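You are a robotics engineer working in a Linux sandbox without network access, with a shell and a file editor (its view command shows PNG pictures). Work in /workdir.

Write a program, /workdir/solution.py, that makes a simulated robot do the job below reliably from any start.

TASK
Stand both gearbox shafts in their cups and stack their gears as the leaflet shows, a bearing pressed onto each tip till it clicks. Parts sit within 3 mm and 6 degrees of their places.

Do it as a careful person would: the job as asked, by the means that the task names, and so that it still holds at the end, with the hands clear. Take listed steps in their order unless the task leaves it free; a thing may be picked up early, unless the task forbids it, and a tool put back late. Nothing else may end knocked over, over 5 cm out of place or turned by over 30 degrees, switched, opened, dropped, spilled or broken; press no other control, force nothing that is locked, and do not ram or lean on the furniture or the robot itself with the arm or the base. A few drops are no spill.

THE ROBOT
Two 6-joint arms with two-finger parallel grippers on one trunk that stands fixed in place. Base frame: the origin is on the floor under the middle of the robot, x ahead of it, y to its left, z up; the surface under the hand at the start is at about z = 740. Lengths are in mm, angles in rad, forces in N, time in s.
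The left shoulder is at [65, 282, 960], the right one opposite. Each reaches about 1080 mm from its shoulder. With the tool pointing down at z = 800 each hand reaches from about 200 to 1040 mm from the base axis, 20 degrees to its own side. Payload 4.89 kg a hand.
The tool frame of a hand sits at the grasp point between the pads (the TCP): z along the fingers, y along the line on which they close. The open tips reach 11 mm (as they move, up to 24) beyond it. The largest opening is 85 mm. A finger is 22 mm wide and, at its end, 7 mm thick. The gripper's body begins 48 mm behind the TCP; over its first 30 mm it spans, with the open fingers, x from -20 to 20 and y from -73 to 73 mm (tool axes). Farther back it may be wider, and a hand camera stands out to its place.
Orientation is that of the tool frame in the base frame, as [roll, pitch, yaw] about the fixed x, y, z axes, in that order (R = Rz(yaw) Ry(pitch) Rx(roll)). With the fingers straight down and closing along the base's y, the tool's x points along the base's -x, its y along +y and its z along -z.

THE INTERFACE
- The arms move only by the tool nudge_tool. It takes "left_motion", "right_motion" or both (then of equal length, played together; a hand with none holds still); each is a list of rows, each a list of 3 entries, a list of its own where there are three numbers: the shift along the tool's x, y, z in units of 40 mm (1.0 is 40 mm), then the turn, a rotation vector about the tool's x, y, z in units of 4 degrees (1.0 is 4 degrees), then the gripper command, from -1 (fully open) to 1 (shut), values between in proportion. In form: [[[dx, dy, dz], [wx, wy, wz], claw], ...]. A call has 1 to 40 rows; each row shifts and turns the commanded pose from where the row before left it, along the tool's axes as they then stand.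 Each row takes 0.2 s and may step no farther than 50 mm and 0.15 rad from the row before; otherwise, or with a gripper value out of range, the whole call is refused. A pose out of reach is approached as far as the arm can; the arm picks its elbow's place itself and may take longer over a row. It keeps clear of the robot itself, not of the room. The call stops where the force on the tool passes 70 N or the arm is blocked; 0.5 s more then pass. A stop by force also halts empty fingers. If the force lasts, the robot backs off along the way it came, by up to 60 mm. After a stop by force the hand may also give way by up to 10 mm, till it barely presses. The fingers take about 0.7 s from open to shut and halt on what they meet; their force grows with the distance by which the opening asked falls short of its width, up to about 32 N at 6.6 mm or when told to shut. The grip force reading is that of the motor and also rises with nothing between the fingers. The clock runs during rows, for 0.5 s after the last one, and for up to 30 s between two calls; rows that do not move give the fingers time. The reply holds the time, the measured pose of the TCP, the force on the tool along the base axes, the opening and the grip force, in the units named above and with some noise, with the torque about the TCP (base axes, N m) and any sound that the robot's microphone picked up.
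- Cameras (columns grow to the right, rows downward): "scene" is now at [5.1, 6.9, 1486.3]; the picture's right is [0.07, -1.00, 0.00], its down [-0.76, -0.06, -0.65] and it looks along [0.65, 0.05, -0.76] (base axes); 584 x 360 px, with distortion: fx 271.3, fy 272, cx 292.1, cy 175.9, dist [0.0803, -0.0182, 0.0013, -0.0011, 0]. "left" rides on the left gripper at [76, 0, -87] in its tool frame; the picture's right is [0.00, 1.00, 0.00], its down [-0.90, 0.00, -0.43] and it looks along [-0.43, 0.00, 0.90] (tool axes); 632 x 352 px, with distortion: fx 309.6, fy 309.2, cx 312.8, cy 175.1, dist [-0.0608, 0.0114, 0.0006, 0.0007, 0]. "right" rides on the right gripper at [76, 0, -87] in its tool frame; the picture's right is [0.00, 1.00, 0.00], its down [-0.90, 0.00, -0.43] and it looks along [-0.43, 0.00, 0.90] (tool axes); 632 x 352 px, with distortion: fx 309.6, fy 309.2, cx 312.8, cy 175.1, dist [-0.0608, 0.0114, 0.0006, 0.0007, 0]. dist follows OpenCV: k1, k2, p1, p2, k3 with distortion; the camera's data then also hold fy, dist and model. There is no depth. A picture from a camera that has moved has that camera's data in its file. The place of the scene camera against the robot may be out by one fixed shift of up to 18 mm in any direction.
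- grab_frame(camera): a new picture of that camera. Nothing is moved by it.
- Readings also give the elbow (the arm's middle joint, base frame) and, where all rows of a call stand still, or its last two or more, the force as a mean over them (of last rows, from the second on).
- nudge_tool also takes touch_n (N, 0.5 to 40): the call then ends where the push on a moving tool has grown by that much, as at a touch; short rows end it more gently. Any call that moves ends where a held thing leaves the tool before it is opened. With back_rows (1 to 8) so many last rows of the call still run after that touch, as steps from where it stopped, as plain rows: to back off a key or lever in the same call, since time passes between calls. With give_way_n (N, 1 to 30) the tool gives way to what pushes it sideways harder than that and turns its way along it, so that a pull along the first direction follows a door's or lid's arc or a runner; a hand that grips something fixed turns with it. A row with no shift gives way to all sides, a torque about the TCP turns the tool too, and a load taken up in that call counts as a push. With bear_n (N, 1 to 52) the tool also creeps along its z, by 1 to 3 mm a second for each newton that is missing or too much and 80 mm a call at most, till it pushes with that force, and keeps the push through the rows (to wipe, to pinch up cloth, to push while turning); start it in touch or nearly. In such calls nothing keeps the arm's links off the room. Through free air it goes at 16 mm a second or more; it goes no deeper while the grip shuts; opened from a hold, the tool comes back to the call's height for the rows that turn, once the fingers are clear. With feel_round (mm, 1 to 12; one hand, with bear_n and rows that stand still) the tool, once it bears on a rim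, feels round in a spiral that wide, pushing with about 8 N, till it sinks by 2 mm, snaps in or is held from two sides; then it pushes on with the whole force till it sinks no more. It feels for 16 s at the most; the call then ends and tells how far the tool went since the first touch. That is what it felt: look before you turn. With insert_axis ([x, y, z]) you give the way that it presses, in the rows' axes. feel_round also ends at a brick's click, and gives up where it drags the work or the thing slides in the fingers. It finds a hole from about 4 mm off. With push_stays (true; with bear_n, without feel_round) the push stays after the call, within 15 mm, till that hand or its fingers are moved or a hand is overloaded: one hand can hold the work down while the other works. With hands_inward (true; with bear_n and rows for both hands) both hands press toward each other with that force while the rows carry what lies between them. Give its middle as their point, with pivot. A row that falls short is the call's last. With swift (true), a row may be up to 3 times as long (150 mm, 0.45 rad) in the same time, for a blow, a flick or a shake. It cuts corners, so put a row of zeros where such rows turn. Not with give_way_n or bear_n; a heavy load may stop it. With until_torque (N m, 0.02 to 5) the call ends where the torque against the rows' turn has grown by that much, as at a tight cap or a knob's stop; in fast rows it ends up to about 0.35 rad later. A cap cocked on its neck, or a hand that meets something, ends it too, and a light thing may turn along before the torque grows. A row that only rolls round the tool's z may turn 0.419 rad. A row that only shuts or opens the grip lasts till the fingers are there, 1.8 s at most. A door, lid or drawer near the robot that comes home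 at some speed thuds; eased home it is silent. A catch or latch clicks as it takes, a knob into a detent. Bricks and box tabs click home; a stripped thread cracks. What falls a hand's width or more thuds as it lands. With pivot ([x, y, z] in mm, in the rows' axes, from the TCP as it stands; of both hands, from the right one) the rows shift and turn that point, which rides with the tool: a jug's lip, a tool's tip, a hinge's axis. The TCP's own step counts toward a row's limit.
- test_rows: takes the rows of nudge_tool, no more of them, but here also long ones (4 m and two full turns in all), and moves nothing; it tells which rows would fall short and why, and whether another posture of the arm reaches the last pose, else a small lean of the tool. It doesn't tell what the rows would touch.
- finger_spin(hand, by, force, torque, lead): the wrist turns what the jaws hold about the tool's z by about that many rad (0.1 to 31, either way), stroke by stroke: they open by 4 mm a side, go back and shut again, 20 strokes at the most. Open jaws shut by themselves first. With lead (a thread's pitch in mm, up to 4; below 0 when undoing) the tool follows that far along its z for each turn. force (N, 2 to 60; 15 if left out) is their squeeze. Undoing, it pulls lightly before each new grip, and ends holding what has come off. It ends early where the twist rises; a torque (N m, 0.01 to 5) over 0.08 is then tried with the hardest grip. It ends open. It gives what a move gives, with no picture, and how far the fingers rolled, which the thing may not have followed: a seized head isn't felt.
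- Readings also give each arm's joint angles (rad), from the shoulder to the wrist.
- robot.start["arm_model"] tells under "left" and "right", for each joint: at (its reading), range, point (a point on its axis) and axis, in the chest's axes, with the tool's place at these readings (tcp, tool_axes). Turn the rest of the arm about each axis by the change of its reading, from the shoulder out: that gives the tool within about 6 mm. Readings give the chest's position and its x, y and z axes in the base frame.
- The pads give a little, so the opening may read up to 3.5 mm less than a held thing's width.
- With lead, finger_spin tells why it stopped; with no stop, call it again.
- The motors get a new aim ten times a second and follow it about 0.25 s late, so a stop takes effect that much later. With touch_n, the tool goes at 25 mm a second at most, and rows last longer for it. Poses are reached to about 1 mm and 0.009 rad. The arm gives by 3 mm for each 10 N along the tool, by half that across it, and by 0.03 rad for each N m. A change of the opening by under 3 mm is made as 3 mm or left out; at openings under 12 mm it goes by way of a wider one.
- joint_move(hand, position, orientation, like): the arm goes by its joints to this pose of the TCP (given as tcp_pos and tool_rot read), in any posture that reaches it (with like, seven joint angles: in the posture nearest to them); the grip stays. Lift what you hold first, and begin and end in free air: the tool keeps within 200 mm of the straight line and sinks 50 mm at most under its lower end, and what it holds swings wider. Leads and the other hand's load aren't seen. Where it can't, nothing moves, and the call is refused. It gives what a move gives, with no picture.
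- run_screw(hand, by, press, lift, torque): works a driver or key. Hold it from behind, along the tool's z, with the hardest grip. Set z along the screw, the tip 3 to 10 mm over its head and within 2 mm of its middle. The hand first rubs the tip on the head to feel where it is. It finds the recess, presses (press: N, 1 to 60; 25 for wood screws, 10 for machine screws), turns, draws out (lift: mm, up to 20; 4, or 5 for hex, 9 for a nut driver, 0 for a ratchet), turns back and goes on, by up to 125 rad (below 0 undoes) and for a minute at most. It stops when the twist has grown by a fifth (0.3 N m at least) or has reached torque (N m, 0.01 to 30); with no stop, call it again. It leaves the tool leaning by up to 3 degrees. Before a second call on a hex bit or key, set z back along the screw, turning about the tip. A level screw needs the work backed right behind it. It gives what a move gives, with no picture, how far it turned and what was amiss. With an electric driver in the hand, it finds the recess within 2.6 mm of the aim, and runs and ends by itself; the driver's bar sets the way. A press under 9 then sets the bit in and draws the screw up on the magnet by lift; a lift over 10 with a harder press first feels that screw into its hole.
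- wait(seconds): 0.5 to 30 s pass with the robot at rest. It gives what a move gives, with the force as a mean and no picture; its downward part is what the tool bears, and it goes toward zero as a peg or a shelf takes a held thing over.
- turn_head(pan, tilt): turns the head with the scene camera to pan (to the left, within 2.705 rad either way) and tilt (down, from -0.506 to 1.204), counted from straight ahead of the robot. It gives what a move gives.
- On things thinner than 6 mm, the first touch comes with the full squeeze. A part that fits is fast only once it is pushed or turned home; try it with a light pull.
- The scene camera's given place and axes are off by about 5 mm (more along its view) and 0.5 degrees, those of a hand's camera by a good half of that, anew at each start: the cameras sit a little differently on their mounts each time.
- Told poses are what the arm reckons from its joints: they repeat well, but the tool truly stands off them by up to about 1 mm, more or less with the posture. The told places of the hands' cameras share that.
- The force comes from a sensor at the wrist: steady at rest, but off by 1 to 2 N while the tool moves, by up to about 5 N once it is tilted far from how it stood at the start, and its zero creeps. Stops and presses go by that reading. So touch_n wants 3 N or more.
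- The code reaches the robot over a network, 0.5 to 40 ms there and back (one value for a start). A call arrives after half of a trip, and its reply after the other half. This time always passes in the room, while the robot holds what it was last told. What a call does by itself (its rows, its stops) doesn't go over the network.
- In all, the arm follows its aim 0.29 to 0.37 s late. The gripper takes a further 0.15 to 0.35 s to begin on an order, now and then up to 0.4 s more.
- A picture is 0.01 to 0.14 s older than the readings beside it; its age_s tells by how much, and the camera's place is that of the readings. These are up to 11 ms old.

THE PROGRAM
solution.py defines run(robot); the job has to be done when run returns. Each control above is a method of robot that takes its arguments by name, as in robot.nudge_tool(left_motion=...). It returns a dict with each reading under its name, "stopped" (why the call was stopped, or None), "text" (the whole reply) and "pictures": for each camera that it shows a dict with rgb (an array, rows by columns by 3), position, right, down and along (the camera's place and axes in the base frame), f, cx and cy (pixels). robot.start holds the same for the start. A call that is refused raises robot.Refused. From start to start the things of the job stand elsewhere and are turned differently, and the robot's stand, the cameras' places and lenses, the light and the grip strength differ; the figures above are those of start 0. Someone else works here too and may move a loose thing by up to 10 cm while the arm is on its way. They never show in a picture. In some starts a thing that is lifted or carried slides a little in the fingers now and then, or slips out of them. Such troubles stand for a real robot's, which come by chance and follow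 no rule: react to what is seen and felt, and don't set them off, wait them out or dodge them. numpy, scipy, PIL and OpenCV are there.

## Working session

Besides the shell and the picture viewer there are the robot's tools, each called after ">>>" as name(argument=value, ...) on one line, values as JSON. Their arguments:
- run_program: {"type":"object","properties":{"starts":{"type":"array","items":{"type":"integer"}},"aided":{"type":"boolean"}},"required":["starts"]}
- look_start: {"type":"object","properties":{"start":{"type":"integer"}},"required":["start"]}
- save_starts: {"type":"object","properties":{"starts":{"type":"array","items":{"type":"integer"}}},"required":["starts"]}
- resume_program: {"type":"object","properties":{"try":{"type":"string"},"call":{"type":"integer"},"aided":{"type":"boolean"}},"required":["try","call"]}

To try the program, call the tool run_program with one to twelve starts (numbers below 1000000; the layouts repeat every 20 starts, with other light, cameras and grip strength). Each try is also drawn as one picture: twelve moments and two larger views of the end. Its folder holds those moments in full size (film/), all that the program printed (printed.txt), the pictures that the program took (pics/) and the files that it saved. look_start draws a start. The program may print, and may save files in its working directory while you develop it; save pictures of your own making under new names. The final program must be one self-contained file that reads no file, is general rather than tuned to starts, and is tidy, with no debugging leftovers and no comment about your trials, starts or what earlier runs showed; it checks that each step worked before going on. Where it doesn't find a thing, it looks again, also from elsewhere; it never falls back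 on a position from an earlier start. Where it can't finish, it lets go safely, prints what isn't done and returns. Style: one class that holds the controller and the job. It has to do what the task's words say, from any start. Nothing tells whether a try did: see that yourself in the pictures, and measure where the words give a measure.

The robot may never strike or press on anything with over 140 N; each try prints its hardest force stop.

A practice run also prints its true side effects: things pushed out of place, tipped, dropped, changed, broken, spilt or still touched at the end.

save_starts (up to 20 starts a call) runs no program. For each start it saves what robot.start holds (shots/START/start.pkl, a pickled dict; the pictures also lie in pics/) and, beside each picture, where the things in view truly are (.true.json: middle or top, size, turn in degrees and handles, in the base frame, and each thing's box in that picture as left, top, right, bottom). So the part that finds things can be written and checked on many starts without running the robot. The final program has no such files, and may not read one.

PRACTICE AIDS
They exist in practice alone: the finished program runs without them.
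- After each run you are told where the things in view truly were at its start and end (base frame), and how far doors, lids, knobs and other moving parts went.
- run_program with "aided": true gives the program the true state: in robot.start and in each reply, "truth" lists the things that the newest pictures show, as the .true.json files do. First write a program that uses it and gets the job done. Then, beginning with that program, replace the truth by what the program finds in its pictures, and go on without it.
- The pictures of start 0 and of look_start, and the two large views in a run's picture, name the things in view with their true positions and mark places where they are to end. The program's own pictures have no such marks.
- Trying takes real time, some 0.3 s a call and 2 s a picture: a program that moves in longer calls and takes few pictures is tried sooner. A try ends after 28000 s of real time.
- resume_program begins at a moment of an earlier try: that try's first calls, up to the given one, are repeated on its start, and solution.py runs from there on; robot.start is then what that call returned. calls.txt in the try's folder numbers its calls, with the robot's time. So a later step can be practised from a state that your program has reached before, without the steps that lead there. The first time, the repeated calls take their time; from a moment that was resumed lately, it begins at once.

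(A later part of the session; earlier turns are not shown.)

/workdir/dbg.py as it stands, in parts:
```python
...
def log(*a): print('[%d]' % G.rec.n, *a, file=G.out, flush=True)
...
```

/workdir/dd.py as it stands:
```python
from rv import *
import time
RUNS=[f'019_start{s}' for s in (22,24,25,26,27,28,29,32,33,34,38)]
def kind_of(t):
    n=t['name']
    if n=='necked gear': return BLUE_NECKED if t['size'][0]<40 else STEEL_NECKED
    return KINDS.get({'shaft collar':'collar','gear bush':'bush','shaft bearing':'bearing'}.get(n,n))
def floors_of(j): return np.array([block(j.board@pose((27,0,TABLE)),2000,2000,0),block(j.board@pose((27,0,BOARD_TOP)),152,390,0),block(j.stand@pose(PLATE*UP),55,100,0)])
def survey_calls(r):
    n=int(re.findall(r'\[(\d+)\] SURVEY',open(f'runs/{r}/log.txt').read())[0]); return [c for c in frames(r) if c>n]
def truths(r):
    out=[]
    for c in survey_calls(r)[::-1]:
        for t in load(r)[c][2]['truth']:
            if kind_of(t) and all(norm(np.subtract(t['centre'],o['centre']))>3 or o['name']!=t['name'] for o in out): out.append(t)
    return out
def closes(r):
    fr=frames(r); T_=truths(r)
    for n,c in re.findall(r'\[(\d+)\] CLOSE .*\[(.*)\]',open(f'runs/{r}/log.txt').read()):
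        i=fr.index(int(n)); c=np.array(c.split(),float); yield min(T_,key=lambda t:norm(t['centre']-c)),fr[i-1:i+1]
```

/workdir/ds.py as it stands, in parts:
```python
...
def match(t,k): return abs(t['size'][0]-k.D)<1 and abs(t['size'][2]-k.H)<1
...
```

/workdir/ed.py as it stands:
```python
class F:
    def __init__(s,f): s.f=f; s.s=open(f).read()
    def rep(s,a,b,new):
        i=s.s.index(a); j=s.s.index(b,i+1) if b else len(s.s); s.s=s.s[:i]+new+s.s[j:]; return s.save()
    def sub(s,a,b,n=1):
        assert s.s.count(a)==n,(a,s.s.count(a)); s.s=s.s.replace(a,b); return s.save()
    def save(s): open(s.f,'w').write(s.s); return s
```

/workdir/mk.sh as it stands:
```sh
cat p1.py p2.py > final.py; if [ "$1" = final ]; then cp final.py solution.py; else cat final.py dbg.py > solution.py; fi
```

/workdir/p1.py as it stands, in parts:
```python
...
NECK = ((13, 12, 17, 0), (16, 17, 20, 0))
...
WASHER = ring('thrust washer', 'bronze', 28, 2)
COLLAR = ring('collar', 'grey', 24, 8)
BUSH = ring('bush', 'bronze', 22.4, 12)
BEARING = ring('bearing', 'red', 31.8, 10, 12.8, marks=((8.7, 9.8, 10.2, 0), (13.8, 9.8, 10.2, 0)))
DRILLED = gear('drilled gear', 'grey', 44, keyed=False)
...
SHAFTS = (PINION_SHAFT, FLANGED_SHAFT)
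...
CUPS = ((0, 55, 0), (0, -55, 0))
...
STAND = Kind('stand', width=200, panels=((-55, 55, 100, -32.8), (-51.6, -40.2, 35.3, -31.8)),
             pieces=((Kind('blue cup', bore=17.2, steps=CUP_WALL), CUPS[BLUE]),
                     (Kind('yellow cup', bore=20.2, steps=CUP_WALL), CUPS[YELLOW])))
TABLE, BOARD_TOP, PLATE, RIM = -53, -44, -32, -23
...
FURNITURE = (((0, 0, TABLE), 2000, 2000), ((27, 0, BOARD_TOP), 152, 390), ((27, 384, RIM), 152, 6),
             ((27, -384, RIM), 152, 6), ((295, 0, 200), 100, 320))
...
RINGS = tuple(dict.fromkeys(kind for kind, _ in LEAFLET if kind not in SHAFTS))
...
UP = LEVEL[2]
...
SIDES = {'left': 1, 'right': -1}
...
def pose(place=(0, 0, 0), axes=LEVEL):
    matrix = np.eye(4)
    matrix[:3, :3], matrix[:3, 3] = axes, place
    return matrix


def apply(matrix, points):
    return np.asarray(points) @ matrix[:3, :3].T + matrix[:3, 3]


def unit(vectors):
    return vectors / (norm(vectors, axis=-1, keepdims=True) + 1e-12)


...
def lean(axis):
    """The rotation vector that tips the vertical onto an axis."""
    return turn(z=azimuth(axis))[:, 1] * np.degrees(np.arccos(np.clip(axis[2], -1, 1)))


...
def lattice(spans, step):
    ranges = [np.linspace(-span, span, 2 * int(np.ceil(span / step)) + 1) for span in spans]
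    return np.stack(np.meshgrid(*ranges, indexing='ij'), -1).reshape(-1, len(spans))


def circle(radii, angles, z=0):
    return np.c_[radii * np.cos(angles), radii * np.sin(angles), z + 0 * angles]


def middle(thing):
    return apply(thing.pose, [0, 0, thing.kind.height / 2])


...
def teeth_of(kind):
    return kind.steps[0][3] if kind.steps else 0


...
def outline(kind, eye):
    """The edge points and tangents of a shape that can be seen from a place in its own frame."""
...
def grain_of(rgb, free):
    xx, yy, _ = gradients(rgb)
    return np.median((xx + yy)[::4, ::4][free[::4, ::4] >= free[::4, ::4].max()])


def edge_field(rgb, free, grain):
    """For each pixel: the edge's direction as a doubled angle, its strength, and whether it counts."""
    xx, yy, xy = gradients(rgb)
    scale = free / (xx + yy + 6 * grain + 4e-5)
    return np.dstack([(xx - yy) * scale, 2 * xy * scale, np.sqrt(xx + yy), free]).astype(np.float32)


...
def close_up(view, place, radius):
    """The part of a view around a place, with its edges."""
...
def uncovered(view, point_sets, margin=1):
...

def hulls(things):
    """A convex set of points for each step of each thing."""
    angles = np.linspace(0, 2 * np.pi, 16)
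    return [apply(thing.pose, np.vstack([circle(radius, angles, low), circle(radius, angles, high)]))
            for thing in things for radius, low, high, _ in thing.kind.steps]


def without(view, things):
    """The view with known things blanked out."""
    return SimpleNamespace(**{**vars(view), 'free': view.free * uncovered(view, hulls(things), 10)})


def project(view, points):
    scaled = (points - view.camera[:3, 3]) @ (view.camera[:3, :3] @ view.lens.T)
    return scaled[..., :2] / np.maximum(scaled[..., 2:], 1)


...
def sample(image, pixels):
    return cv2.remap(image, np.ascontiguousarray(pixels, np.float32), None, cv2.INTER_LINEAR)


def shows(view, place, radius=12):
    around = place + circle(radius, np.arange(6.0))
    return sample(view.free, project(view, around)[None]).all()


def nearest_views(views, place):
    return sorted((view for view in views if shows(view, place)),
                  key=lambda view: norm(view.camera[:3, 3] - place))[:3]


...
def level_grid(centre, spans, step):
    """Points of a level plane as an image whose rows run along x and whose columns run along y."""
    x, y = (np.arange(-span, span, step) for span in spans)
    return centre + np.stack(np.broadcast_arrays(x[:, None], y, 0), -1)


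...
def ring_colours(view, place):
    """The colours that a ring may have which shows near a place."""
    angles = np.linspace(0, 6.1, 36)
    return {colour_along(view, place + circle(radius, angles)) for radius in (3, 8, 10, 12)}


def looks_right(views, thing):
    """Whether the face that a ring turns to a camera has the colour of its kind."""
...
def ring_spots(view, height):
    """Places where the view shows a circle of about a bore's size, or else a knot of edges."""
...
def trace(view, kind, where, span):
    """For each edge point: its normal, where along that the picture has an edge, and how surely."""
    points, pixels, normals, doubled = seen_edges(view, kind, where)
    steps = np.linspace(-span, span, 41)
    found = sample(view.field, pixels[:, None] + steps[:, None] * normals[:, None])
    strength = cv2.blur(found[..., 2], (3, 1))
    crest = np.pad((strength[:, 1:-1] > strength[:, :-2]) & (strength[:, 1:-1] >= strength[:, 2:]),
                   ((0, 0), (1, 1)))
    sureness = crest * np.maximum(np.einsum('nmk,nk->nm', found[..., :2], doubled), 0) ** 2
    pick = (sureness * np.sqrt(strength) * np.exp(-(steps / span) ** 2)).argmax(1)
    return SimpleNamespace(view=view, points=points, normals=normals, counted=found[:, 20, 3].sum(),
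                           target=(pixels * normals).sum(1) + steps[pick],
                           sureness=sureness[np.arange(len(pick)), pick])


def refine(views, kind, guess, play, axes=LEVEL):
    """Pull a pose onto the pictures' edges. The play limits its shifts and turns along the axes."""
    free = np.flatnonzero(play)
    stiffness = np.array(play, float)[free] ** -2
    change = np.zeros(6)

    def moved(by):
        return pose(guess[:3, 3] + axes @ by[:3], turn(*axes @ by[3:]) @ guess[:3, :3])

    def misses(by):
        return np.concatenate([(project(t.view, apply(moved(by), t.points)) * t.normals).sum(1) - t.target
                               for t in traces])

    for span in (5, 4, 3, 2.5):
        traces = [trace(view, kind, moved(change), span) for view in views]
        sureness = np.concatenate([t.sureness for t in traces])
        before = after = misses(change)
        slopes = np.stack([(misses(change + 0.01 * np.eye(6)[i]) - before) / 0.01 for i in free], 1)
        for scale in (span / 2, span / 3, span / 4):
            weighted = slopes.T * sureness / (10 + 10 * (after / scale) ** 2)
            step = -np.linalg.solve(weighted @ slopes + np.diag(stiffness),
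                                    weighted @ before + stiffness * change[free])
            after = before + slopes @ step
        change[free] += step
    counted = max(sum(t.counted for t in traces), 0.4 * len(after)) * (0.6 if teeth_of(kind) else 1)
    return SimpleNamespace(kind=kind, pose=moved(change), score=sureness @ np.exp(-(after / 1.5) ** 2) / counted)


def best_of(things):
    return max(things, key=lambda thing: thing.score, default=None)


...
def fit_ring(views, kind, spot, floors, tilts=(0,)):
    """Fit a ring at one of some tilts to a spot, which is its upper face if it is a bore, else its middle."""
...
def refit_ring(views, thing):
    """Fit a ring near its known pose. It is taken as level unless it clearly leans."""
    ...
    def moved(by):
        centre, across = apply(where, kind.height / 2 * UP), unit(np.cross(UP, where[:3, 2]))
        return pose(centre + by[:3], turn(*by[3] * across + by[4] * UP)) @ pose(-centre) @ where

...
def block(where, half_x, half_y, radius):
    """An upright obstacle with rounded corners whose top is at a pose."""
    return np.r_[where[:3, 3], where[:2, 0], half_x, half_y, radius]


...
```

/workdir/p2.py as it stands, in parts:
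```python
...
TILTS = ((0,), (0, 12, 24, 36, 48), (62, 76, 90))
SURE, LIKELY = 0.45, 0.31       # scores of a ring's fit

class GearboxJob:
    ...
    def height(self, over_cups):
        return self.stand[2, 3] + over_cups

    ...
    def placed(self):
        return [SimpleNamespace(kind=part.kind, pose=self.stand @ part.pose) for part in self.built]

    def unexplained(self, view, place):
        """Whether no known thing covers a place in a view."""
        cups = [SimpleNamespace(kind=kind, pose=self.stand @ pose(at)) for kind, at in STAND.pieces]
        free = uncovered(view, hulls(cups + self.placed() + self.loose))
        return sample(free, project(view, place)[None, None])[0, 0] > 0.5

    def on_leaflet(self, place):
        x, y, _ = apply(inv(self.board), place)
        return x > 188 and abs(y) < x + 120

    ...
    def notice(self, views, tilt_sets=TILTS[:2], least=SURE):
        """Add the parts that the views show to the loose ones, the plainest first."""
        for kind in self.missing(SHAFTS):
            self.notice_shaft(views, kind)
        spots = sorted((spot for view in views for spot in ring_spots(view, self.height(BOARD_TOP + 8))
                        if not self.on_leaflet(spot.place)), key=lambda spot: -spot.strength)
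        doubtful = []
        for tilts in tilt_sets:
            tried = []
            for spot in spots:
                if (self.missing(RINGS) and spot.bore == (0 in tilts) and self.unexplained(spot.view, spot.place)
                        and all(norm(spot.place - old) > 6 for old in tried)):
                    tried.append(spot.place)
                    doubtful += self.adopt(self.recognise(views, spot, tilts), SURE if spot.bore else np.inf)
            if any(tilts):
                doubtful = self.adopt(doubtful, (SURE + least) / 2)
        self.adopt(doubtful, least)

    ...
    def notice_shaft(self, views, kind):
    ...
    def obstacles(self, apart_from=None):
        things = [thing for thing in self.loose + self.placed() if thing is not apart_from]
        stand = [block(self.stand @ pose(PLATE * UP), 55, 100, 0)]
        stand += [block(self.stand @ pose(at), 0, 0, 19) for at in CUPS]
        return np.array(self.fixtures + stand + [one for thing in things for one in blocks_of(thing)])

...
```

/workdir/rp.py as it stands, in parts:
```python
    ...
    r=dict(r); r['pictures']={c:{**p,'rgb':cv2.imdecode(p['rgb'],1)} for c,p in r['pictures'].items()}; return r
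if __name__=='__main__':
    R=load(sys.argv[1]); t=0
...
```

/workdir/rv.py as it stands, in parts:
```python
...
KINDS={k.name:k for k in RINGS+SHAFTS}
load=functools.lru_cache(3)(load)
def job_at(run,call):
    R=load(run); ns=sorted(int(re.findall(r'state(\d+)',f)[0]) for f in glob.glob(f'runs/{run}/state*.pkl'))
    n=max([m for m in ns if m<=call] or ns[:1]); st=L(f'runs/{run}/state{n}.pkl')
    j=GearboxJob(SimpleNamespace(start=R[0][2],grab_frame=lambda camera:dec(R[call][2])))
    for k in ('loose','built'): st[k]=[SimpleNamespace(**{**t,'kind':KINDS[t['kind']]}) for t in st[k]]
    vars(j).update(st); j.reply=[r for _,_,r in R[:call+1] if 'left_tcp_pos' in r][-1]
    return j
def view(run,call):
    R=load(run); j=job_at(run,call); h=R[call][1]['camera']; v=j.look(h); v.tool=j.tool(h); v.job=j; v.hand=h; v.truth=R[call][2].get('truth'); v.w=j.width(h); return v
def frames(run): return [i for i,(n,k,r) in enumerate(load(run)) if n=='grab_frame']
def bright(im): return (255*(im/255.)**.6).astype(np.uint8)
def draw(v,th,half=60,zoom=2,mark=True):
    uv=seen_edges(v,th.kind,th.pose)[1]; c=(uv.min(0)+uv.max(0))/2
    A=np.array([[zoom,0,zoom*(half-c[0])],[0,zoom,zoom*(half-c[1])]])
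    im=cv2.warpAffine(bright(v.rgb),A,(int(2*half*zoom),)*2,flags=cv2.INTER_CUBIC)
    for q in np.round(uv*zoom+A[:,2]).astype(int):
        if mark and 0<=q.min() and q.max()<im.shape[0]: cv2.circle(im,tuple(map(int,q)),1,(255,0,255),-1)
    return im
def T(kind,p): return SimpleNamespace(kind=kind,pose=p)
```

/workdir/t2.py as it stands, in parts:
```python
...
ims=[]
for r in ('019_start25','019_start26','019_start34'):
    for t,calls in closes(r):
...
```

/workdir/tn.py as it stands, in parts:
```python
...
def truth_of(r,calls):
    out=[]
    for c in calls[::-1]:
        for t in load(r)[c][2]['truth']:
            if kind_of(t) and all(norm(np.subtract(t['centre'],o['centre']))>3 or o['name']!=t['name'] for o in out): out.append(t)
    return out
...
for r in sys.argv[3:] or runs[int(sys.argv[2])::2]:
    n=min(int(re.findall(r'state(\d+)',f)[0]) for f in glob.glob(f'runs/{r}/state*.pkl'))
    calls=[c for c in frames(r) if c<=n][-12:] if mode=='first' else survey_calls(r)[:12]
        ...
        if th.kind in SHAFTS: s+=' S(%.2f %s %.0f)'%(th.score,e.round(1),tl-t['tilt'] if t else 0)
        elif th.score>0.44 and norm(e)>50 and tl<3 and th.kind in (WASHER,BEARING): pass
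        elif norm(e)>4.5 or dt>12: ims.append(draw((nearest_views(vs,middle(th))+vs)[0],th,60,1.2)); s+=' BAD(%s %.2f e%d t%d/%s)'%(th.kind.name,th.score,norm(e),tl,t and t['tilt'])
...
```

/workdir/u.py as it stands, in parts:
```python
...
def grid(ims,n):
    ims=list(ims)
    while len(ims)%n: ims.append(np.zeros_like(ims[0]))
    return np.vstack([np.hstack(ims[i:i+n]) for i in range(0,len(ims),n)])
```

View /workdir/v/a.png

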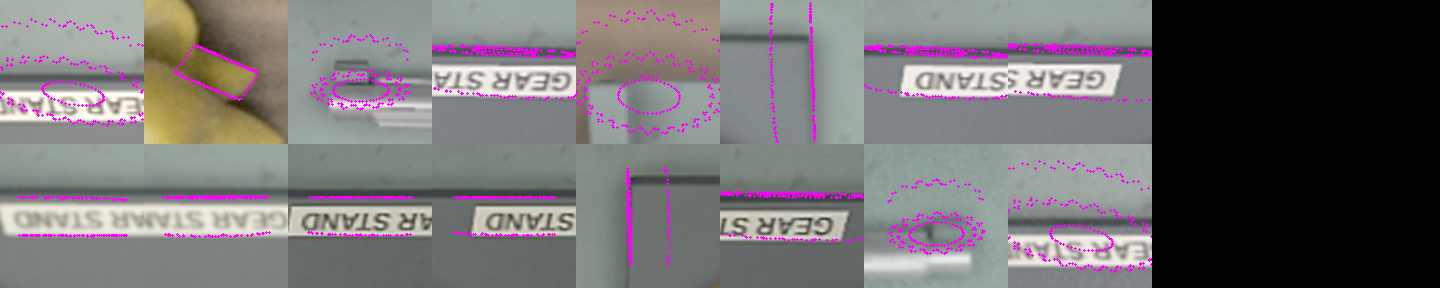

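```bash
cd /workdir && cat > tc.py <<'E'
from dd import *
import sys,pickle
exec(open('tn.py').read().split('mode=')[0])
rng=np.random.default_rng(0); D=[]
def raw(vs,th):
    out=[]
    for i,v in enumerate(vs):
        cu=close_up(v,middle(th),th.kind.width/2+15); t=trace(cu,th.kind,th.pose,2.5)
        px=project(cu,apply(th.pose,t.points)); miss=(px*t.normals).sum(1)-t.target
        f=sample(cu.field,px[None])[0]
        tg=outline(th.kind,apply(inv(th.pose),cu.camera[:3,3]))[1]@th.pose[:3,:3].T
        fore=norm(np.cross(tg,unit(apply(th.pose,t.points)-cu.camera[:3,3])),axis=1)
        out.append(np.c_[np.full(len(px),i),t.sureness,miss,t.normals,t.points,f[:,3],f[:,2],fore,px].astype(np.float32))
    return np.vstack(out)
jobs=[(r,'first') for r in ('018_start0','018_start10','019_start28','019_start29','019_start34','019_start38','019_start23')]+[(r,'second') for r in RUNS]
for r,mode in jobs[int(sys.argv[1])::2]:
    n=min(int(re.findall(r'state(\d+)',f)[0]) for f in glob.glob(f'runs/{r}/state*.pkl'))
    calls=[c for c in frames(r) if c<=n][-12:] if mode=='first' else survey_calls(r)[:12]
    vs=[view(r,c) for c in calls]; j=vs[0].job; j.board=job_at(r,0).stand; Tr=truth_of(r,calls)
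    j.fixtures=[block(j.board @ pose(top), a,b, 0) for top,a,b in FURNITURE]; j.loose=[]; j.built=[]; bl=j.obstacles()
    spots=sorted((s for v in vs for s in ring_spots(v,j.height(BOARD_TOP+8)) if not j.on_leaflet(s.place)),key=lambda s:-s.strength); tried=[]
    for s in spots:
        if any(norm(s.place-o.place)<6 and o.bore==s.bore for o in tried): continue
        tried.append(s); near=[s.view]+[v for v in nearest_views(vs,s.place) if v is not s.view][:2]
        t=min(Tr,key=lambda t:norm((s.place-t['centre'])[:2])); d=norm((s.place-t['centre'])[:2]); k0=kind_of(t)
        ks=[k for k in RINGS if k.colour in ring_colours(s.view,s.place)]
        todo=[]
        if d<14 and k0 in RINGS and (s.bore or 55<t['tilt']<125): todo+=[(k0,tl) for tl in (TILTS[:2] if s.bore else TILTS[2:])]
        if ks and s.bore: todo+=[(k,TILTS[0]) for k in ks]+[(ks[rng.integers(len(ks))],TILTS[1])]
        if ks and not s.bore and rng.random()<.3: todo+=[(ks[rng.integers(len(ks))],TILTS[2])]
        for k,tl in dict.fromkeys(todo):
            th=fit_ring(near,k,s,bl,tl)
            if th.score==0: continue
            t=min(Tr,key=lambda t:norm(middle(th)-t['centre']))
            D.append(dict(run=r,mode=mode,kind=k.name,tl=TILTS.index(tl),score=th.score,pose=th.pose,col=looks_right(near,th),tk=kind_of(t).name,tc=t['centre'],tt=t['tilt'],e=norm(middle(th)-t['centre']),raw=raw(near,th),calls=[calls[[v is w for w in vs].index(True)] for v in near]))
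pickle.dump(D,open('fits%s.pkl'%sys.argv[1],'wb'))
E
time (python tc.py 0 > o0.txt 2>&1 & python tc.py 1 > o1.txt 2>&1; wait); cat o0.txt o1.txt; ls -la fits*
```

```text
Still running in the background as job /tmp/bash_jobs.1000/7f185a68ec3f (pid 10480).
```

```bash
cd /workdir; ls -la fits*; top -bn1 | head -12; env | grep -i thread
```

```text
top - 13:40:44 up  4:49,  0 users,  load average: 3.19, 3.14, 2.78
Tasks: 85 total, 3 running, 82 sleep, 0 d-sleep, 0 stopped, 0 zombie
%Cpu(s):100.0 us,  0.0 sy,  0.0 ni,  0.0 id,  0.0 wa,  0.0 hi,  0.0 si,  0.0 st 
MiB Mem :   3984.7 total,   2663.0 free,   1043.1 used,    510.6 buff/cache     
MiB Swap:      0.0 total,      0.0 free,      0.0 used.   2941.7 avail Mem 

  PID USER      PR  NI    VIRT    RES    SHR S  %CPU  %MEM     TIME+ COMMAND
10484 agent     20   0  859912 393620  57936 R  99.2   9.6  19:39.76 python3.13
10485 agent     20   0  874068 408260  57896 R  99.2  10.0  19:43.36 python3.13
    1 root      10 -10   66312  14040   9984 S   0.0   0.3   1:34.81 process_a+
    2 root      20   0       0      0      0 S   0.0   0.0   0:00.00 kthreadd
    3 root      20   0       0      0      0 S   0.0   0.0   0:00.00 pool_work+ls: cannot access 'fits*': No such file or directory
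```

```bash
cd /workdir; cat o0.txt o1.txt; cat > te.py <<'E'
from dd import *
import pickle
D=sum((pickle.load(open('fits%d.pkl'%i,'rb')) for i in (0,1)),[])
for d in D:
    k=KINDS[d['kind']]; tl=norm(lean(d['pose'][:3,2])); dt=abs(tl-d['tt']); d['tilt']=tl
    if k.steps[1:]!=NECK: dt=min(dt,abs(180-tl-d['tt']))
    d['c']='T' if d['tk']==d['kind'] and d['e']<4 and dt<11 else 'near' if d['tk']==d['kind'] and d['e']<16 else 'unk' if k in (WASHER,BEARING) and d['score']>.42 and tl<12 else 'W' if d['e']<14 and 'shaft' not in d['tk'] else 'F'
    d['g']=teeth_of(k)>0
D=[d for d in D if d['col'] or d['c']=='T']
def parts(d):
    a=d['raw']; w=a[:,1]*np.exp(-(a[:,2]/1.5)**2); return a,w,a[:,3:5],max(a[:,8].sum(),.4*len(a))
def plain(d): a,w,n,c=parts(d); return w.sum()/c
def iso(d): a,w,n,c=parts(d); return 2*np.linalg.eigvalsh((n.T*w)@n)[0]/c
def isov(d): a,w,n,c=parts(d); return sum(2*np.linalg.eigvalsh((n.T*w*(a[:,0]==i))@n)[0] for i in range(3))/c
def det(d): a,w,n,c=parts(d); return 2*np.sqrt(abs(np.linalg.det((n.T*w)@n)))/c
def bore(d):
    a,w,n,c=parts(d); k=KINDS[d['kind']]; b=np.hypot(a[:,5],a[:,6])<k.bore/2+.1
    return np.sqrt(np.prod([2*max(np.linalg.eigvalsh((n.T*w*m)@n)[0],0)/max((a[:,8]*m).sum(),.4*m.sum(),1) for m in (b,~b)]))
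def report(f):
    print(f.__name__)
    for g in (0,1):
        s=''
        for tl in (0,1,2):
            G={c:np.array([f(d) for d in D if d['g']==g and d['tl']==tl and d['c']==c and (c!='T' or tl!=1 or 11<d['tt']<169)] or [0]) for c in 'TWF'}
            s+=' | T%d %s W %s F%d %s'%(len(G['T']),np.percentile(G['T'],(2,10,50)),np.percentile(G['W'],(95,100)),len(G['F']),np.percentile(G['F'],(95,99,100)))
        print(' g%d'%g,re.sub(r' +',' ',s).replace('0.','.'))
if __name__=='__main__':
    print('colour rejects',[(d['kind'],d['tt']) for d in D if d['c']=='T' and not d['col']])
    for f in (plain,iso,det,bore): report(f)
E
python te.py
```

```text
colour rejects []
plain
 g0  | T181 [.31 .5 .62] W [.3 .42] F381 [.28 .37 .41] | T11 [.35 .37 .43] W [.36 .43] F105 [.33 .36 .39] | T1 [.48 .48 .48] W [.27 .28] F74 [.33 .41 .52]
 g1  | T148 [.21 .22 .31] W [.18 .26] F1454 [.13 .19 .29] | T35 [.2 .23 .34] W [.21 .27] F320 [.22 .28 .33] | T1 [.21 .21 .21] W [.14 .14] F305 [.37 .49 .51]
iso
 g0  | T181 [.26 .43 .57] W [.27 .39] F381 [.24 .32 .37] | T11 [.3 .31 .36] W [.31 .35] F105 [.26 .33 .33] | T1 [.3 .3 .3] W [.22 .24] F74 [.22 .24 .24]
 g1  | T148 [.16 .18 .27] W [.16 .25] F1454 [.11 .16 .24] | T35 [.15 .2 .3 ] W [.19 .26] F320 [.1 .17 .22] | T1 [.12 .12 .12] W [.07 .07] F305 [.05 .1 .16]
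det
 g0  | T181 [.3 .49 .62] W [.29 .42] F381 [.28 .37 .41] | T11 [.34 .37 .42] W [.35 .42] F105 [.3 .36 .38] | T1 [.44 .44 .44] W [.25 .25] F74 [.26 .29 .31]
 g1  | T148 [.2 .22 .31] W [.18 .26] F1454 [.12 .18 .29] | T35 [.19 .23 .34] W [.21 .27] F320 [.12 .19 .29] | T1 [.19 .19 .19] W [.1 .1] F305 [.12 .15 .21]
bore
 g0  | T181 [.25 .41 .56] W [.24 .31] F381 [.22 .32 .36] | T11 [.29 .3 .35] W [.29 .3 ] F105 [.25 .3 .31] | T1 [.2 .2 .2] W [.19 .19] F74 [.2 .22 .23]
 g1  | T148 [.17 .19 .3 ] W [.16 .27] F1454 [.1 .14 .2 ] | T35 [.16 .21 .32] W [.18 .28] F320 [.09 .16 .18] | T1 [.15 .15 .15] W [.07 .07] F305 [.05 .08 .12]
```

```bash
cd /workdir; cat > t3.py <<'E'
from te import *
for k in RINGS:
    L_=[d for d in D if d['c']=='T' and d['kind']==k.name and d['tl']==0]
    a=np.vstack([d['raw'] for d in L_]); a=a[a[:,8]>.5]; w=a[:,1]*np.exp(-(a[:,2]/1.5)**2); r=np.hypot(a[:,5],a[:,6]); z=a[:,7]; R=k.width/2; b=r<k.bore/2+.1; H=k.steps[0][2]
    top=~b&(abs(z-H)<.5); bot=~b&(z<.5)
    cats={'boreT':b&(z>1),'boreB':b&(z<1),'tipT':top&(r>R-.3),'flankT':top&(r<R-.3)&(r>R-3.6),'rootT':top&(abs(r-R+3.7)<.1),'tipB':bot&(r>R-.3),'flankB':bot&(r<R-.3)&(r>R-3.6),'rootB':bot&(r<R-3.6),'neck':~b&(z>H+1)}
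    print(k.name[:12],' '.join('%s %.2f(%d%%)'%(n,w[m].mean(),100*m.mean()) for n,m in cats.items() if m.any()).replace('0.','.'))
def show(L_,f):
    ims=[]
    for d in L_:
        v=view(d['run'],d['calls'][0]); im=draw(v,T(KINDS[d['kind']],d['pose']),60,1.2); cv2.putText(im,'%s %.2f'%(d['kind'][:9],f(d)),(2,12),0,.45,(255,255,0)); ims.append(im)
    return ims
ims=[]
for g in (0,1):
    ims+=show(sorted([d for d in D if d['c']=='F' and d['g']==g],key=lambda d:-bore(d))[:10],bore)
    ims+=show(sorted([d for d in D if d['c']=='T' and d['g']==g],key=bore)[:10],bore)
W('a',grid(ims,10))
E
python t3.py
```

```text
thrust washe boreT .66(29%) boreB .51(7%) tipT .64(45%) tipB .57(16%)
drilled gear boreT .45(18%) boreB .25(4%) tipT .30(10%) flankT .23(40%) rootT .22(10%) tipB .10(5%) flankB .09(9%) rootB .31(1%)
blue necked  boreT .38(13%) boreB .41(5%) tipT .17(4%) flankT .18(15%) rootT .05(3%) tipB .24(4%) flankB .21(11%) rootB .37(2%) neck .47(35%)
collar boreT .61(31%) boreB .24(8%) tipT .68(40%) tipB .52(15%)
small gear boreT .35(23%) boreB .29(6%) tipT .22(9%) flankT .28(36%) rootT .22(9%) tipB .27(4%) flankB .12(9%) rootB .25(1%)
bush boreT .58(32%) boreB .46(7%) tipT .56(39%) tipB .62(14%)
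large drille boreT .61(17%) boreB .45(4%) tipT .25(10%) flankT .32(40%) rootT .23(10%) tipB .27(4%) flankB .13(9%) rootB .23(1%)
steel necked boreT .40(13%) boreB .33(3%) tipT .15(6%) flankT .28(20%) rootT .10(4%) tipB .36(3%) flankB .23(9%) rootB .20(1%) neck .46(33%)
plain gear boreT .44(17%) boreB .32(4%) tipT .31(10%) flankT .25(40%) rootT .20(10%) tipB .19(5%) flankB .15(9%) rootB .44(1%)
large plain  boreT .46(16%) boreB .38(3%) tipT .33(10%) flankT .27(41%) rootT .21(10%) tipB .26(5%) flankB .25(10%) rootB .47(1%)
bearing boreT .24(12%) boreB .40(2%) tipT .61(29%) flankT .39(25%) tipB .53(10%)
```

View /workdir/v/a.png

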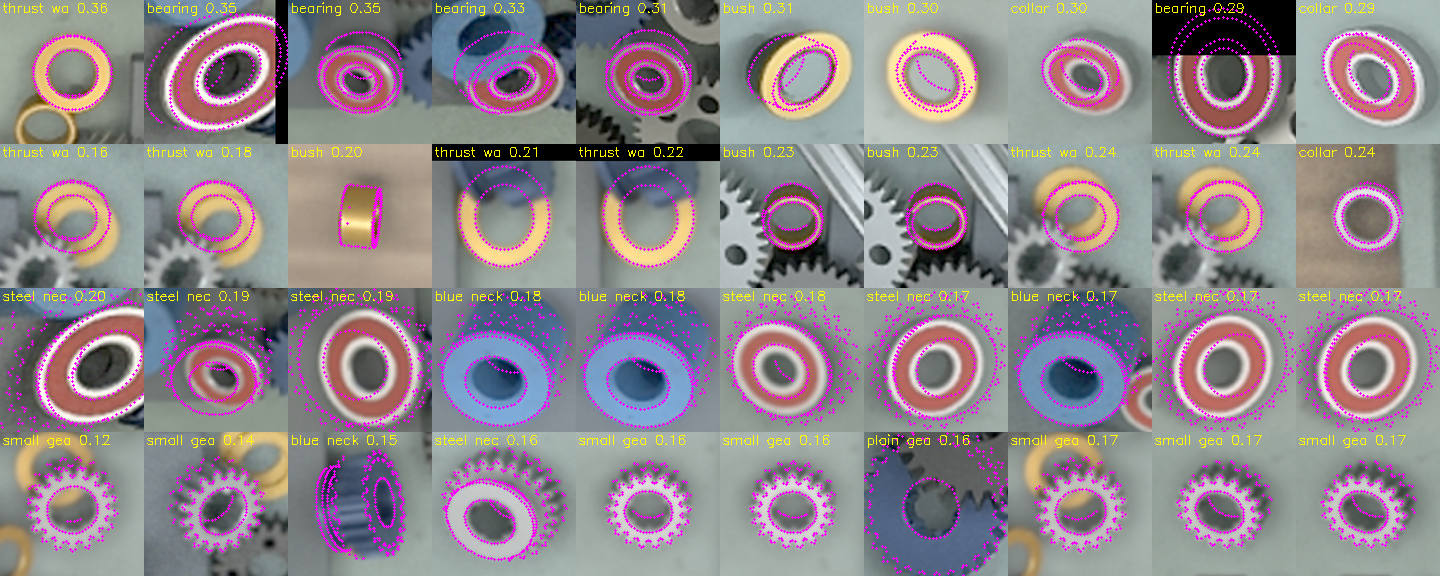

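```bash
cd /workdir; cat > t3.py <<'E'
from te import *
import te
mid=lambda d: middle(T(KINDS[d['kind']],d['pose']))
for key in {(d['run'],d['mode']) for d in D}:
    L_=[d for d in D if (d['run'],d['mode'])==key]; st=job_at(key[0],0).stand
    P=np.array([mid(d) for d in L_ if d['c'] in('unk','T')]+list(apply(st,CUPS)))
    for d in L_:
        if d['c']=='F' and norm((P-mid(d))[:,:2],axis=1).min()<20: d['c']='W'
for f in (plain,iso,bore): report(f)
ims=[]
def show(L_,f):
    ims=[]
    for d in L_:
        v=view(d['run'],d['calls'][0]); im=draw(v,T(KINDS[d['kind']],d['pose']),60,1.2); cv2.putText(im,'%s %.2f'%(d['kind'][:9],f(d)),(2,12),0,.45,(255,255,0)); ims.append(im)
    return ims
for g in (0,1): ims+=show(sorted([d for d in D if d['c']=='F' and d['g']==g],key=lambda d:-bore(d))[:10],bore)
W('a',grid(ims,10))
E
python t3.py
```

```text
plain
 g0  | T181 [.31 .5 .62] W [.3 .42] F285 [.23 .37 .41] | T11 [.35 .37 .43] W [.35 .43] F71 [.29 .35 .39] | T1 [.48 .48 .48] W [.28 .32] F47 [.35 .45 .52]
 g1  | T148 [.21 .22 .31] W [.17 .29] F1122 [.11 .19 .29] | T35 [.2 .23 .34] W [.22 .29] F216 [.21 .28 .33] | T1 [.21 .21 .21] W [.21 .4 ] F194 [.41 .5 .51]
iso
 g0  | T181 [.26 .43 .57] W [.27 .39] F285 [.2 .33 .37] | T11 [.3 .31 .36] W [.31 .35] F71 [.23 .26 .3 ] | T1 [.3 .3 .3] W [.24 .24] F47 [.14 .19 .19]
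 g1  | T148 [.16 .18 .27] W [.15 .25] F1122 [.09 .15 .24] | T35 [.15 .2 .3 ] W [.18 .26] F216 [.09 .14 .22] | T1 [.12 .12 .12] W [.07 .16] F194 [.04 .05 .1 ]
bore
 g0  | T181 [.25 .41 .56] W [.24 .31] F285 [.19 .33 .36] | T11 [.29 .3 .35] W [.29 .31] F71 [.19 .21 .21] | T1 [.2 .2 .2] W [.2 .23] F47 [.08 .19 .2 ]
 g1  | T148 [.17 .19 .3 ] W [.16 .27] F1122 [.09 .12 .2 ] | T35 [.16 .21 .32] W [.17 .28] F216 [.07 .11 .18] | T1 [.15 .15 .15] W [.07 .12] F194 [.04 .05 .06]
```

View /workdir/v/a.png

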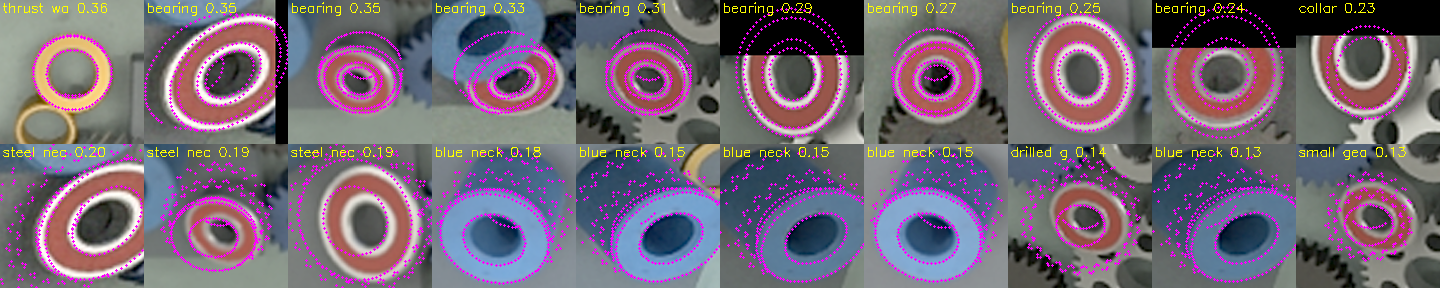

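```bash
cd /workdir && python - <<'E'
from ed import F
f=F('p1.py')
f.sub("counted=found[:, 20, 3].sum(),","counted=found[:, 20, 3],")
f.sub('''def refine(''','''def score_of(kind, traces, matched):
    """The share of the edges that match. A ring's bore and its outside must each match all round."""
    points, normals, counted = map(np.concatenate, zip(*((t.points, t.normals, t.counted) for t in traces)))
    if not kind.bore:
        return matched.sum() / max(counted.sum(), 0.4 * len(counted))
    inner = norm(points[:, :2], axis=1) < kind.bore / 2 + 0.1
    shares = [2 * np.linalg.eigvalsh(normals.T * matched * part @ normals)[0] / max(counted @ part, 0.4 * part.sum(), 1)
              for part in (inner, ~inner)]
    return np.sqrt(abs(np.prod(shares))) / (0.6 if teeth_of(kind) else 1)


def refine(''')
f.rep("    counted = max(sum(t.counted","def best_of",'''    matched = sureness * np.exp(-(after / 1.5) ** 2)
    return SimpleNamespace(kind=kind, pose=moved(change), score=score_of(kind, traces, matched))


''')
f.rep("def hulls(","def without(",'''def hulls(things, widest=np.inf):
    """A convex set of points for each step of each thing."""
    angles = np.linspace(0, 2 * np.pi, 16)
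    return [apply(thing.pose, np.vstack([circle(min(radius, widest / 2), angles, z) for z in (low, high)]))
            for thing in things for radius, low, high, _ in thing.kind.steps]


''')
g=F('p2.py')
g.rep("    def unexplained(","    def on_leaflet",'''    def unexplained(self, spot):
        """Whether no known thing accounts for a spot. A bore may show on top of another part's rim."""
        cups = [SimpleNamespace(kind=kind, pose=self.stand @ pose(at)) for kind, at in STAND.pieces]
        free = uncovered(spot.view, hulls(cups + self.placed()) + hulls(self.loose, 24 if spot.bore else np.inf))
        return sample(free, project(spot.view, spot.place)[None, None])[0, 0] > 0.5

''')
g.sub("self.unexplained(spot.view, spot.place)","self.unexplained(spot)")
g.sub("SURE, LIKELY = 0.45, 0.31 ","SURE, LIKELY = 0.36, 0.19 ")
F('tn.py').sub("th.score>0.44","th.score>0.38")
E
sh mk.sh; (python tn.py first 0 > o0.txt 2>&1 & python tn.py first 1 > o1.txt 2>&1; wait); cat o0.txt o1.txt | sed 's/  */ /g; s/ S([^)]*)//g'
```

```text
018_start0 81s low [0.27 0.31] miss [] BAD(bearing 0.27 e1730 t1/None)
018_start11 24s low [0.42 0.45] miss [] BAD(bearing 0.38 e1730 t0/None)
019_start22 34s low [0.32 0.36] miss []
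019_start24 21s low [0.42 0.46] miss []
019_start26 22s low [0.51 0.53] miss []
019_start28 43s low [0.31 0.33] miss [] BAD(bearing 0.37 e1730 t0/None)
019_start32 21s low [0.39 0.46] miss []
019_start34 39s low [0.3 0.36] miss [] BAD(bearing 0.34 e1730 t1/None)
018_start10 24s low [0.39 0.4 ] miss []
018_start16 23s low [0.31 0.4 ] miss [] BAD(bearing 0.37 e1730 t0/None)
019_start23 25s low [0.32 0.45] miss [] BAD(bearing 0.35 e1730 t0/None)
019_start25 47s low [0.31 0.44] miss [] BAD(bearing 0.27 e1730 t1/None)
019_start27 20s low [0.47 0.5 ] miss []
019_start29 64s low [0.28 0.32] miss [] BAD(bearing 0.36 e557 t0/0)
019_start33 34s low [0.32 0.36] miss [] BAD(bearing 0.34 e1730 t0/None)
019_start38 24s low [0.36 0.39] miss []
```

```bash
cd /workdir && cat > t4.py <<'E'
from dd import *
R=['018_start0','018_start10','018_start11','017_start1','018_start16']
def inspections(name):
    for r in R:
        fr=frames(r)
        for n,c,l in re.findall(r'\[(\d+)\] inspect_ring <%s .*-> \(<%s \[(.*?)\] lean\[(.*?)\]'%(name,name),open(f'runs/{r}/log.txt').read()):
            if norm(np.array(l.split(),float))>1: continue
            i=fr.index(int(n)); yield [view(r,c_) for c_ in fr[i-1:i+1]],np.array(c.split(),float)
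for k in (BEARING,BUSH,COLLAR,WASHER):
    prof=0; N=0
    for vs,c in list(inspections(k.name))[:8]:
        th=refit_ring(vs,T(k,pose(c-k.height/2*UP)))
        for v in vs:
            rr=np.arange(4,18,.1); ang=np.linspace(0,6.28,120)
            P=np.stack([apply(th.pose,circle(r,ang,k.height)) for r in rr]); I=np.log(sample(v.rgb.astype(np.float32),project(v,P))+40)
            prof=prof+norm(np.gradient(cv2.GaussianBlur(I,(0,0),1.5),axis=0),axis=2).mean(1); N+=1
    prof/=N
    print(k.name,N,[(round(rr[i],1),round(prof[i]*100,1)) for i in range(1,len(rr)-1) if prof[i]>prof[i-1] and prof[i]>=prof[i+1] and prof[i]>.01].__repr__().replace('np.float64','').replace('np.float32',''))
E
python t4.py
```

```text
bearing 16 [((6.0), (10.0)), ((8.6), (8.8)), ((13.3), (8.8)), ((15.6), (7.9)), ((17.5), (1.1))]
bush 8 [((8.9), (9.7)), ((10.9), (6.9))]
collar 16 [((8.9), (10.1)), ((12.1), (9.5))]
thrust washer 16 [((7.4), (6.2)), ((8.8), (8.7)), ((14.0), (6.1))]
```

```bash
cd /workdir && python - <<'E'
from ed import F
F('p1.py').sub("31.8, 10, 12.8, marks=((8.7, 9.8, 10.2, 0), (13.8, 9.8, 10.2, 0))","31.8, 10, 12.1, marks=((8.9, 9.8, 10.2, 0), (13.6, 9.8, 10.2, 0))")
E
sh mk.sh; (timeout 560 python tn.py second 0 > o0.txt 2>&1 & timeout 560 python tn.py second 1 > o1.txt 2>&1; wait); cat o0.txt o1.txt | sed 's/  */ /g'
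```

```text
019_start22 329s low [0.23 0.24] miss ['thrust washer', 'large drilled gear'] 
019_start24 211s low [0.41 0.43] miss ['thrust washer', 'large drilled gear', 'pinion shaft', 'flanged shaft'] BAD(bearing 0.59 e1730 t16/None) BAD(bearing 0.56 e1730 t31/None)
019_start26 109s low [0.2 0.27] miss ['thrust washer', 'small gear'] 
019_start28 79s low [0.3 0.35] miss ['thrust washer', 'bearing'] BAD(large drilled gear 0.38 e3 t0/20) BAD(bearing 0.33 e1730 t35/None)
019_start32 28s low [0.33 0.35] miss ['thrust washer'] BAD(thrust washer 0.34 e27 t27/0)
```

```bash
cd /workdir && cat > t5.py <<'E'
from dd import *
ims=[]
for r in ('019_start24','019_start27','019_start29','019_start33','019_start34'):
    for t,calls in closes(r):
        k=kind_of(t); c=np.array(t['centre'])
        if k not in SHAFTS: continue
        vs=[view(r,c) for c in calls]; j=vs[0].job; j.loose=[]; j.notice_shaft(vs,k)
        th=j.loose[0] if j.loose else None
        print(r,k.name,t['tilt'],th and ('%.2f'%th.score,(middle(th)-c).round(1),round(norm(lean(th.pose[:3,2])))))
        ims.append(draw(vs[0],th,160,.9) if th else draw(vs[0],T(BUSH,pose(c)),160,.9,False))
W('a',grid(ims,5))
E
python t5.py
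```

```text
019_start24 pinion shaft 94 ('0.28', array([  41.1, -217.3,   -7.5]), 76)
019_start24 flanged shaft 92 ('0.35', array([-2.3, -0.3,  1.3]), 100)
019_start27 pinion shaft 98 ('0.33', array([-0.8,  0.4,  1.8]), 102)
019_start27 flanged shaft 92 ('0.62', array([ 1. , -0.2, -0.2]), 94)
019_start29 pinion shaft 94 ('0.43', array([-0. ,  0. ,  0.7]), 100)
019_start29 flanged shaft 98 None
019_start33 pinion shaft 94 None
019_start33 flanged shaft 109 None
019_start34 pinion shaft 94 None
019_start34 flanged shaft 96 None
```

View /workdir/v/a.png

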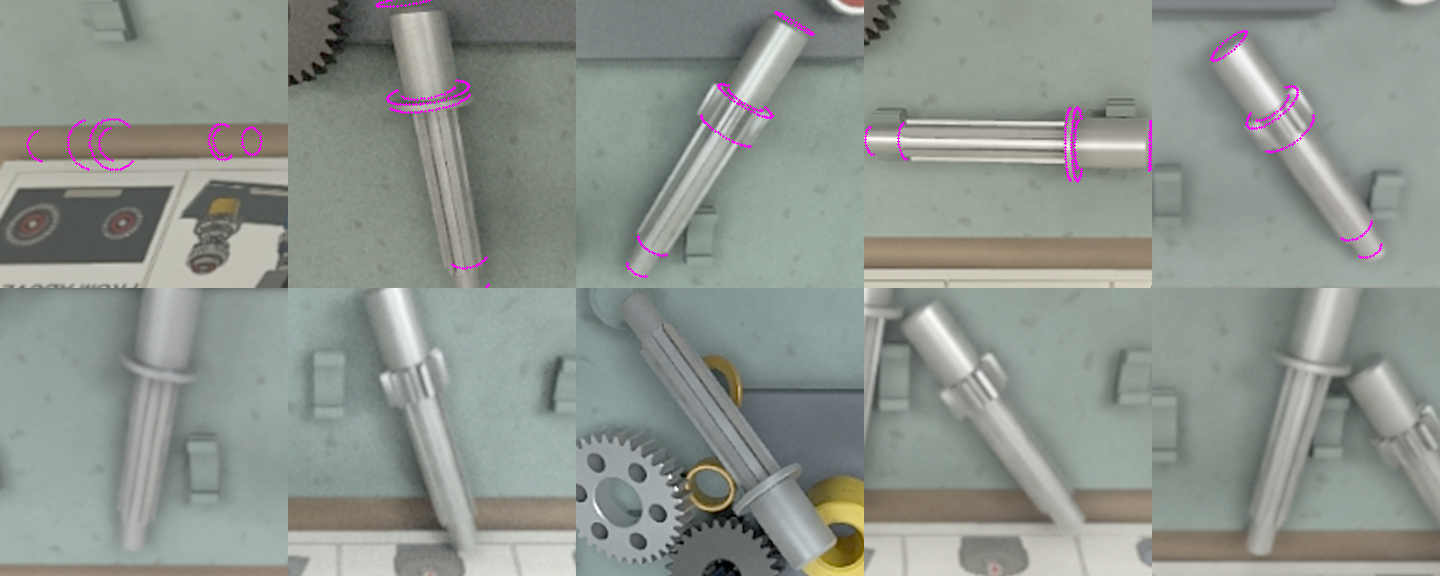

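```bash
cd /workdir && cat > t6.py <<'E'
from dd import *
rows=[[],[],[],[]]
for r in ('019_start24','019_start27','019_start29','019_start33','019_start34'):
    for t,calls in closes(r):
        k=kind_of(t); c=np.array(t['centre'])
        if k not in SHAFTS: continue
        v=view(r,calls[0]); j=v.job
        g=level_grid(c,(72,72),1); px=project(v,g); rgb=sample(v.rgb,px); free=sample(v.free,px)
        L_=np.log(cv2.GaussianBlur(rgb.astype(np.float32),(0,0),1.2)+10); a,b=L_[...,1]-L_[...,0],L_[...,2]-L_[...,1]
        s=(np.median(a[68:77,68:77]),np.median(b[68:77,68:77])); print(r[-2:],v.hand,'steel',np.round(s,3),'board',np.round([np.median(a),np.median(b)],3))
        f=edge_field(rgb,free,grain_of(rgb,free))
        hsv=np.dstack([(np.arctan2(f[...,1],f[...,0])%6.283)*28.6,255+0*a,255*np.hypot(f[...,0],f[...,1])**2]).astype(np.uint8)
        g3=lambda x: np.dstack([np.clip(x*255,0,255).astype(np.uint8)]*3)
        for row,im in zip(rows,(bright(rgb),g3(np.exp(-((a-s[0])/.06)**2)),g3(np.exp(-((a-s[0])/.06)**2-((b-s[1])/.06)**2)),cv2.cvtColor(hsv,cv2.COLOR_HSV2RGB))): row.append(im)
W('a',grid(sum(rows,[]),10))
E
python t6.py
```

```text
24 left steel [ 0.01 -0.07] board [ 0.1  -0.11]
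24 right steel [-0.01 -0.09] board [ 0.09 -0.12]
27 left steel [ 0.05 -0.05] board [ 0.15 -0.09]
27 right steel [-0.01 -0.08] board [ 0.09 -0.12]
29 left steel [-0.01 -0.03] board [ 0.09 -0.06]
29 right steel [ 0.02 -0.02] board [ 0.13 -0.04]
33 left steel [ 0.04 -0.03] board [ 0.14 -0.05]
33 right steel [0.06 0.02] board [ 0.12 -0.01]
34 left steel [ 0.01 -0.04] board [ 0.06 -0.07]
34 left steel [ 0.01 -0.05] board [ 0.11 -0.07]
```

View /workdir/v/a.png

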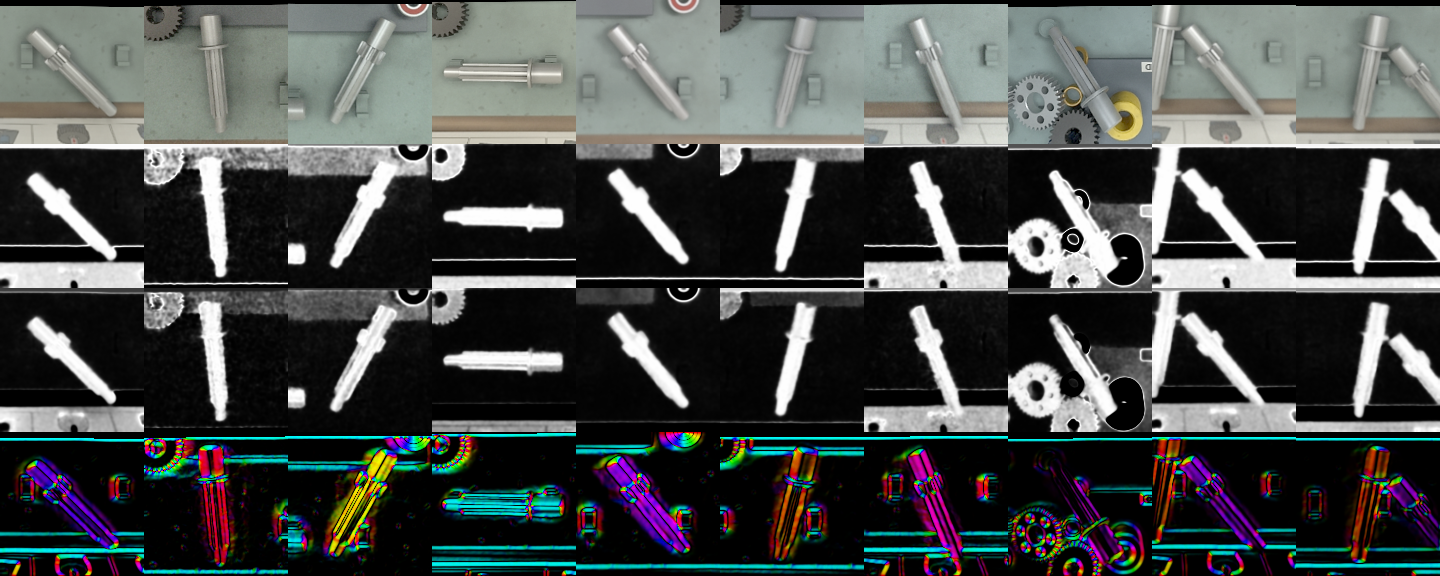

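```bash
cd /workdir && cat > t7.py <<'E'
from dd import *
def chroma(v,P):
    L_=np.log(sample(cv2.GaussianBlur(v.rgb.astype(np.float32),(0,0),1.2),project(v,P)[None])[0]+10); return np.median(np.diff(L_,axis=1),0)
out=[]
for r in sorted(d[5:] for d in glob.glob('runs/01[89]_*') if glob.glob(d+'/state*')):
    n=min(int(re.findall(r'state(\d+)',f)[0]) for f in glob.glob(f'runs/{r}/state*.pkl')); fr=[c for c in frames(r) if c<=n]
    j=job_at(r,0); sv=[view(r,c) for c in fr[-12:]]
    for h in SIDES:
        cal=[c for c in fr[:-12] if load(r)[c][1]['camera']==h][-7:]; v=view(r,cal[-1])
        st=np.median([chroma(w,apply(t.pose,np.arange(5,110,2.)[:,None]*UP)) for w in sv if w.hand==h for t in j.loose if t.kind in SHAFTS and shows(w,middle(t),50)],0)
        lab=chroma(v,apply(j.stand,lattice((4,32,0),1)+(-46,0,PLATE))); pl=chroma(v,apply(j.stand,lattice((25,20,0),2)+(0,0,PLATE))); bo=chroma(v,apply(j.stand,lattice((5,90,0),2)+(78,0,BOARD_TOP)))
        out.append(np.r_[st,st-lab,st-pl,st-bo])
out=np.array(out); np.set_printoptions(precision=3); print(out.mean(0),out.std(0),out.min(0),out.max(0),sep='\n')
E
python t7.py
```

```text
[ 0.014 -0.008  0.026  0.054 -0.049 -0.033 -0.112  0.049]
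[0.023 0.025 0.005 0.008 0.007 0.01  0.007 0.011]
[-0.023 -0.066  0.018  0.036 -0.064 -0.06  -0.128  0.022]
[ 0.055  0.037  0.037  0.071 -0.032 -0.014 -0.097  0.074]
```

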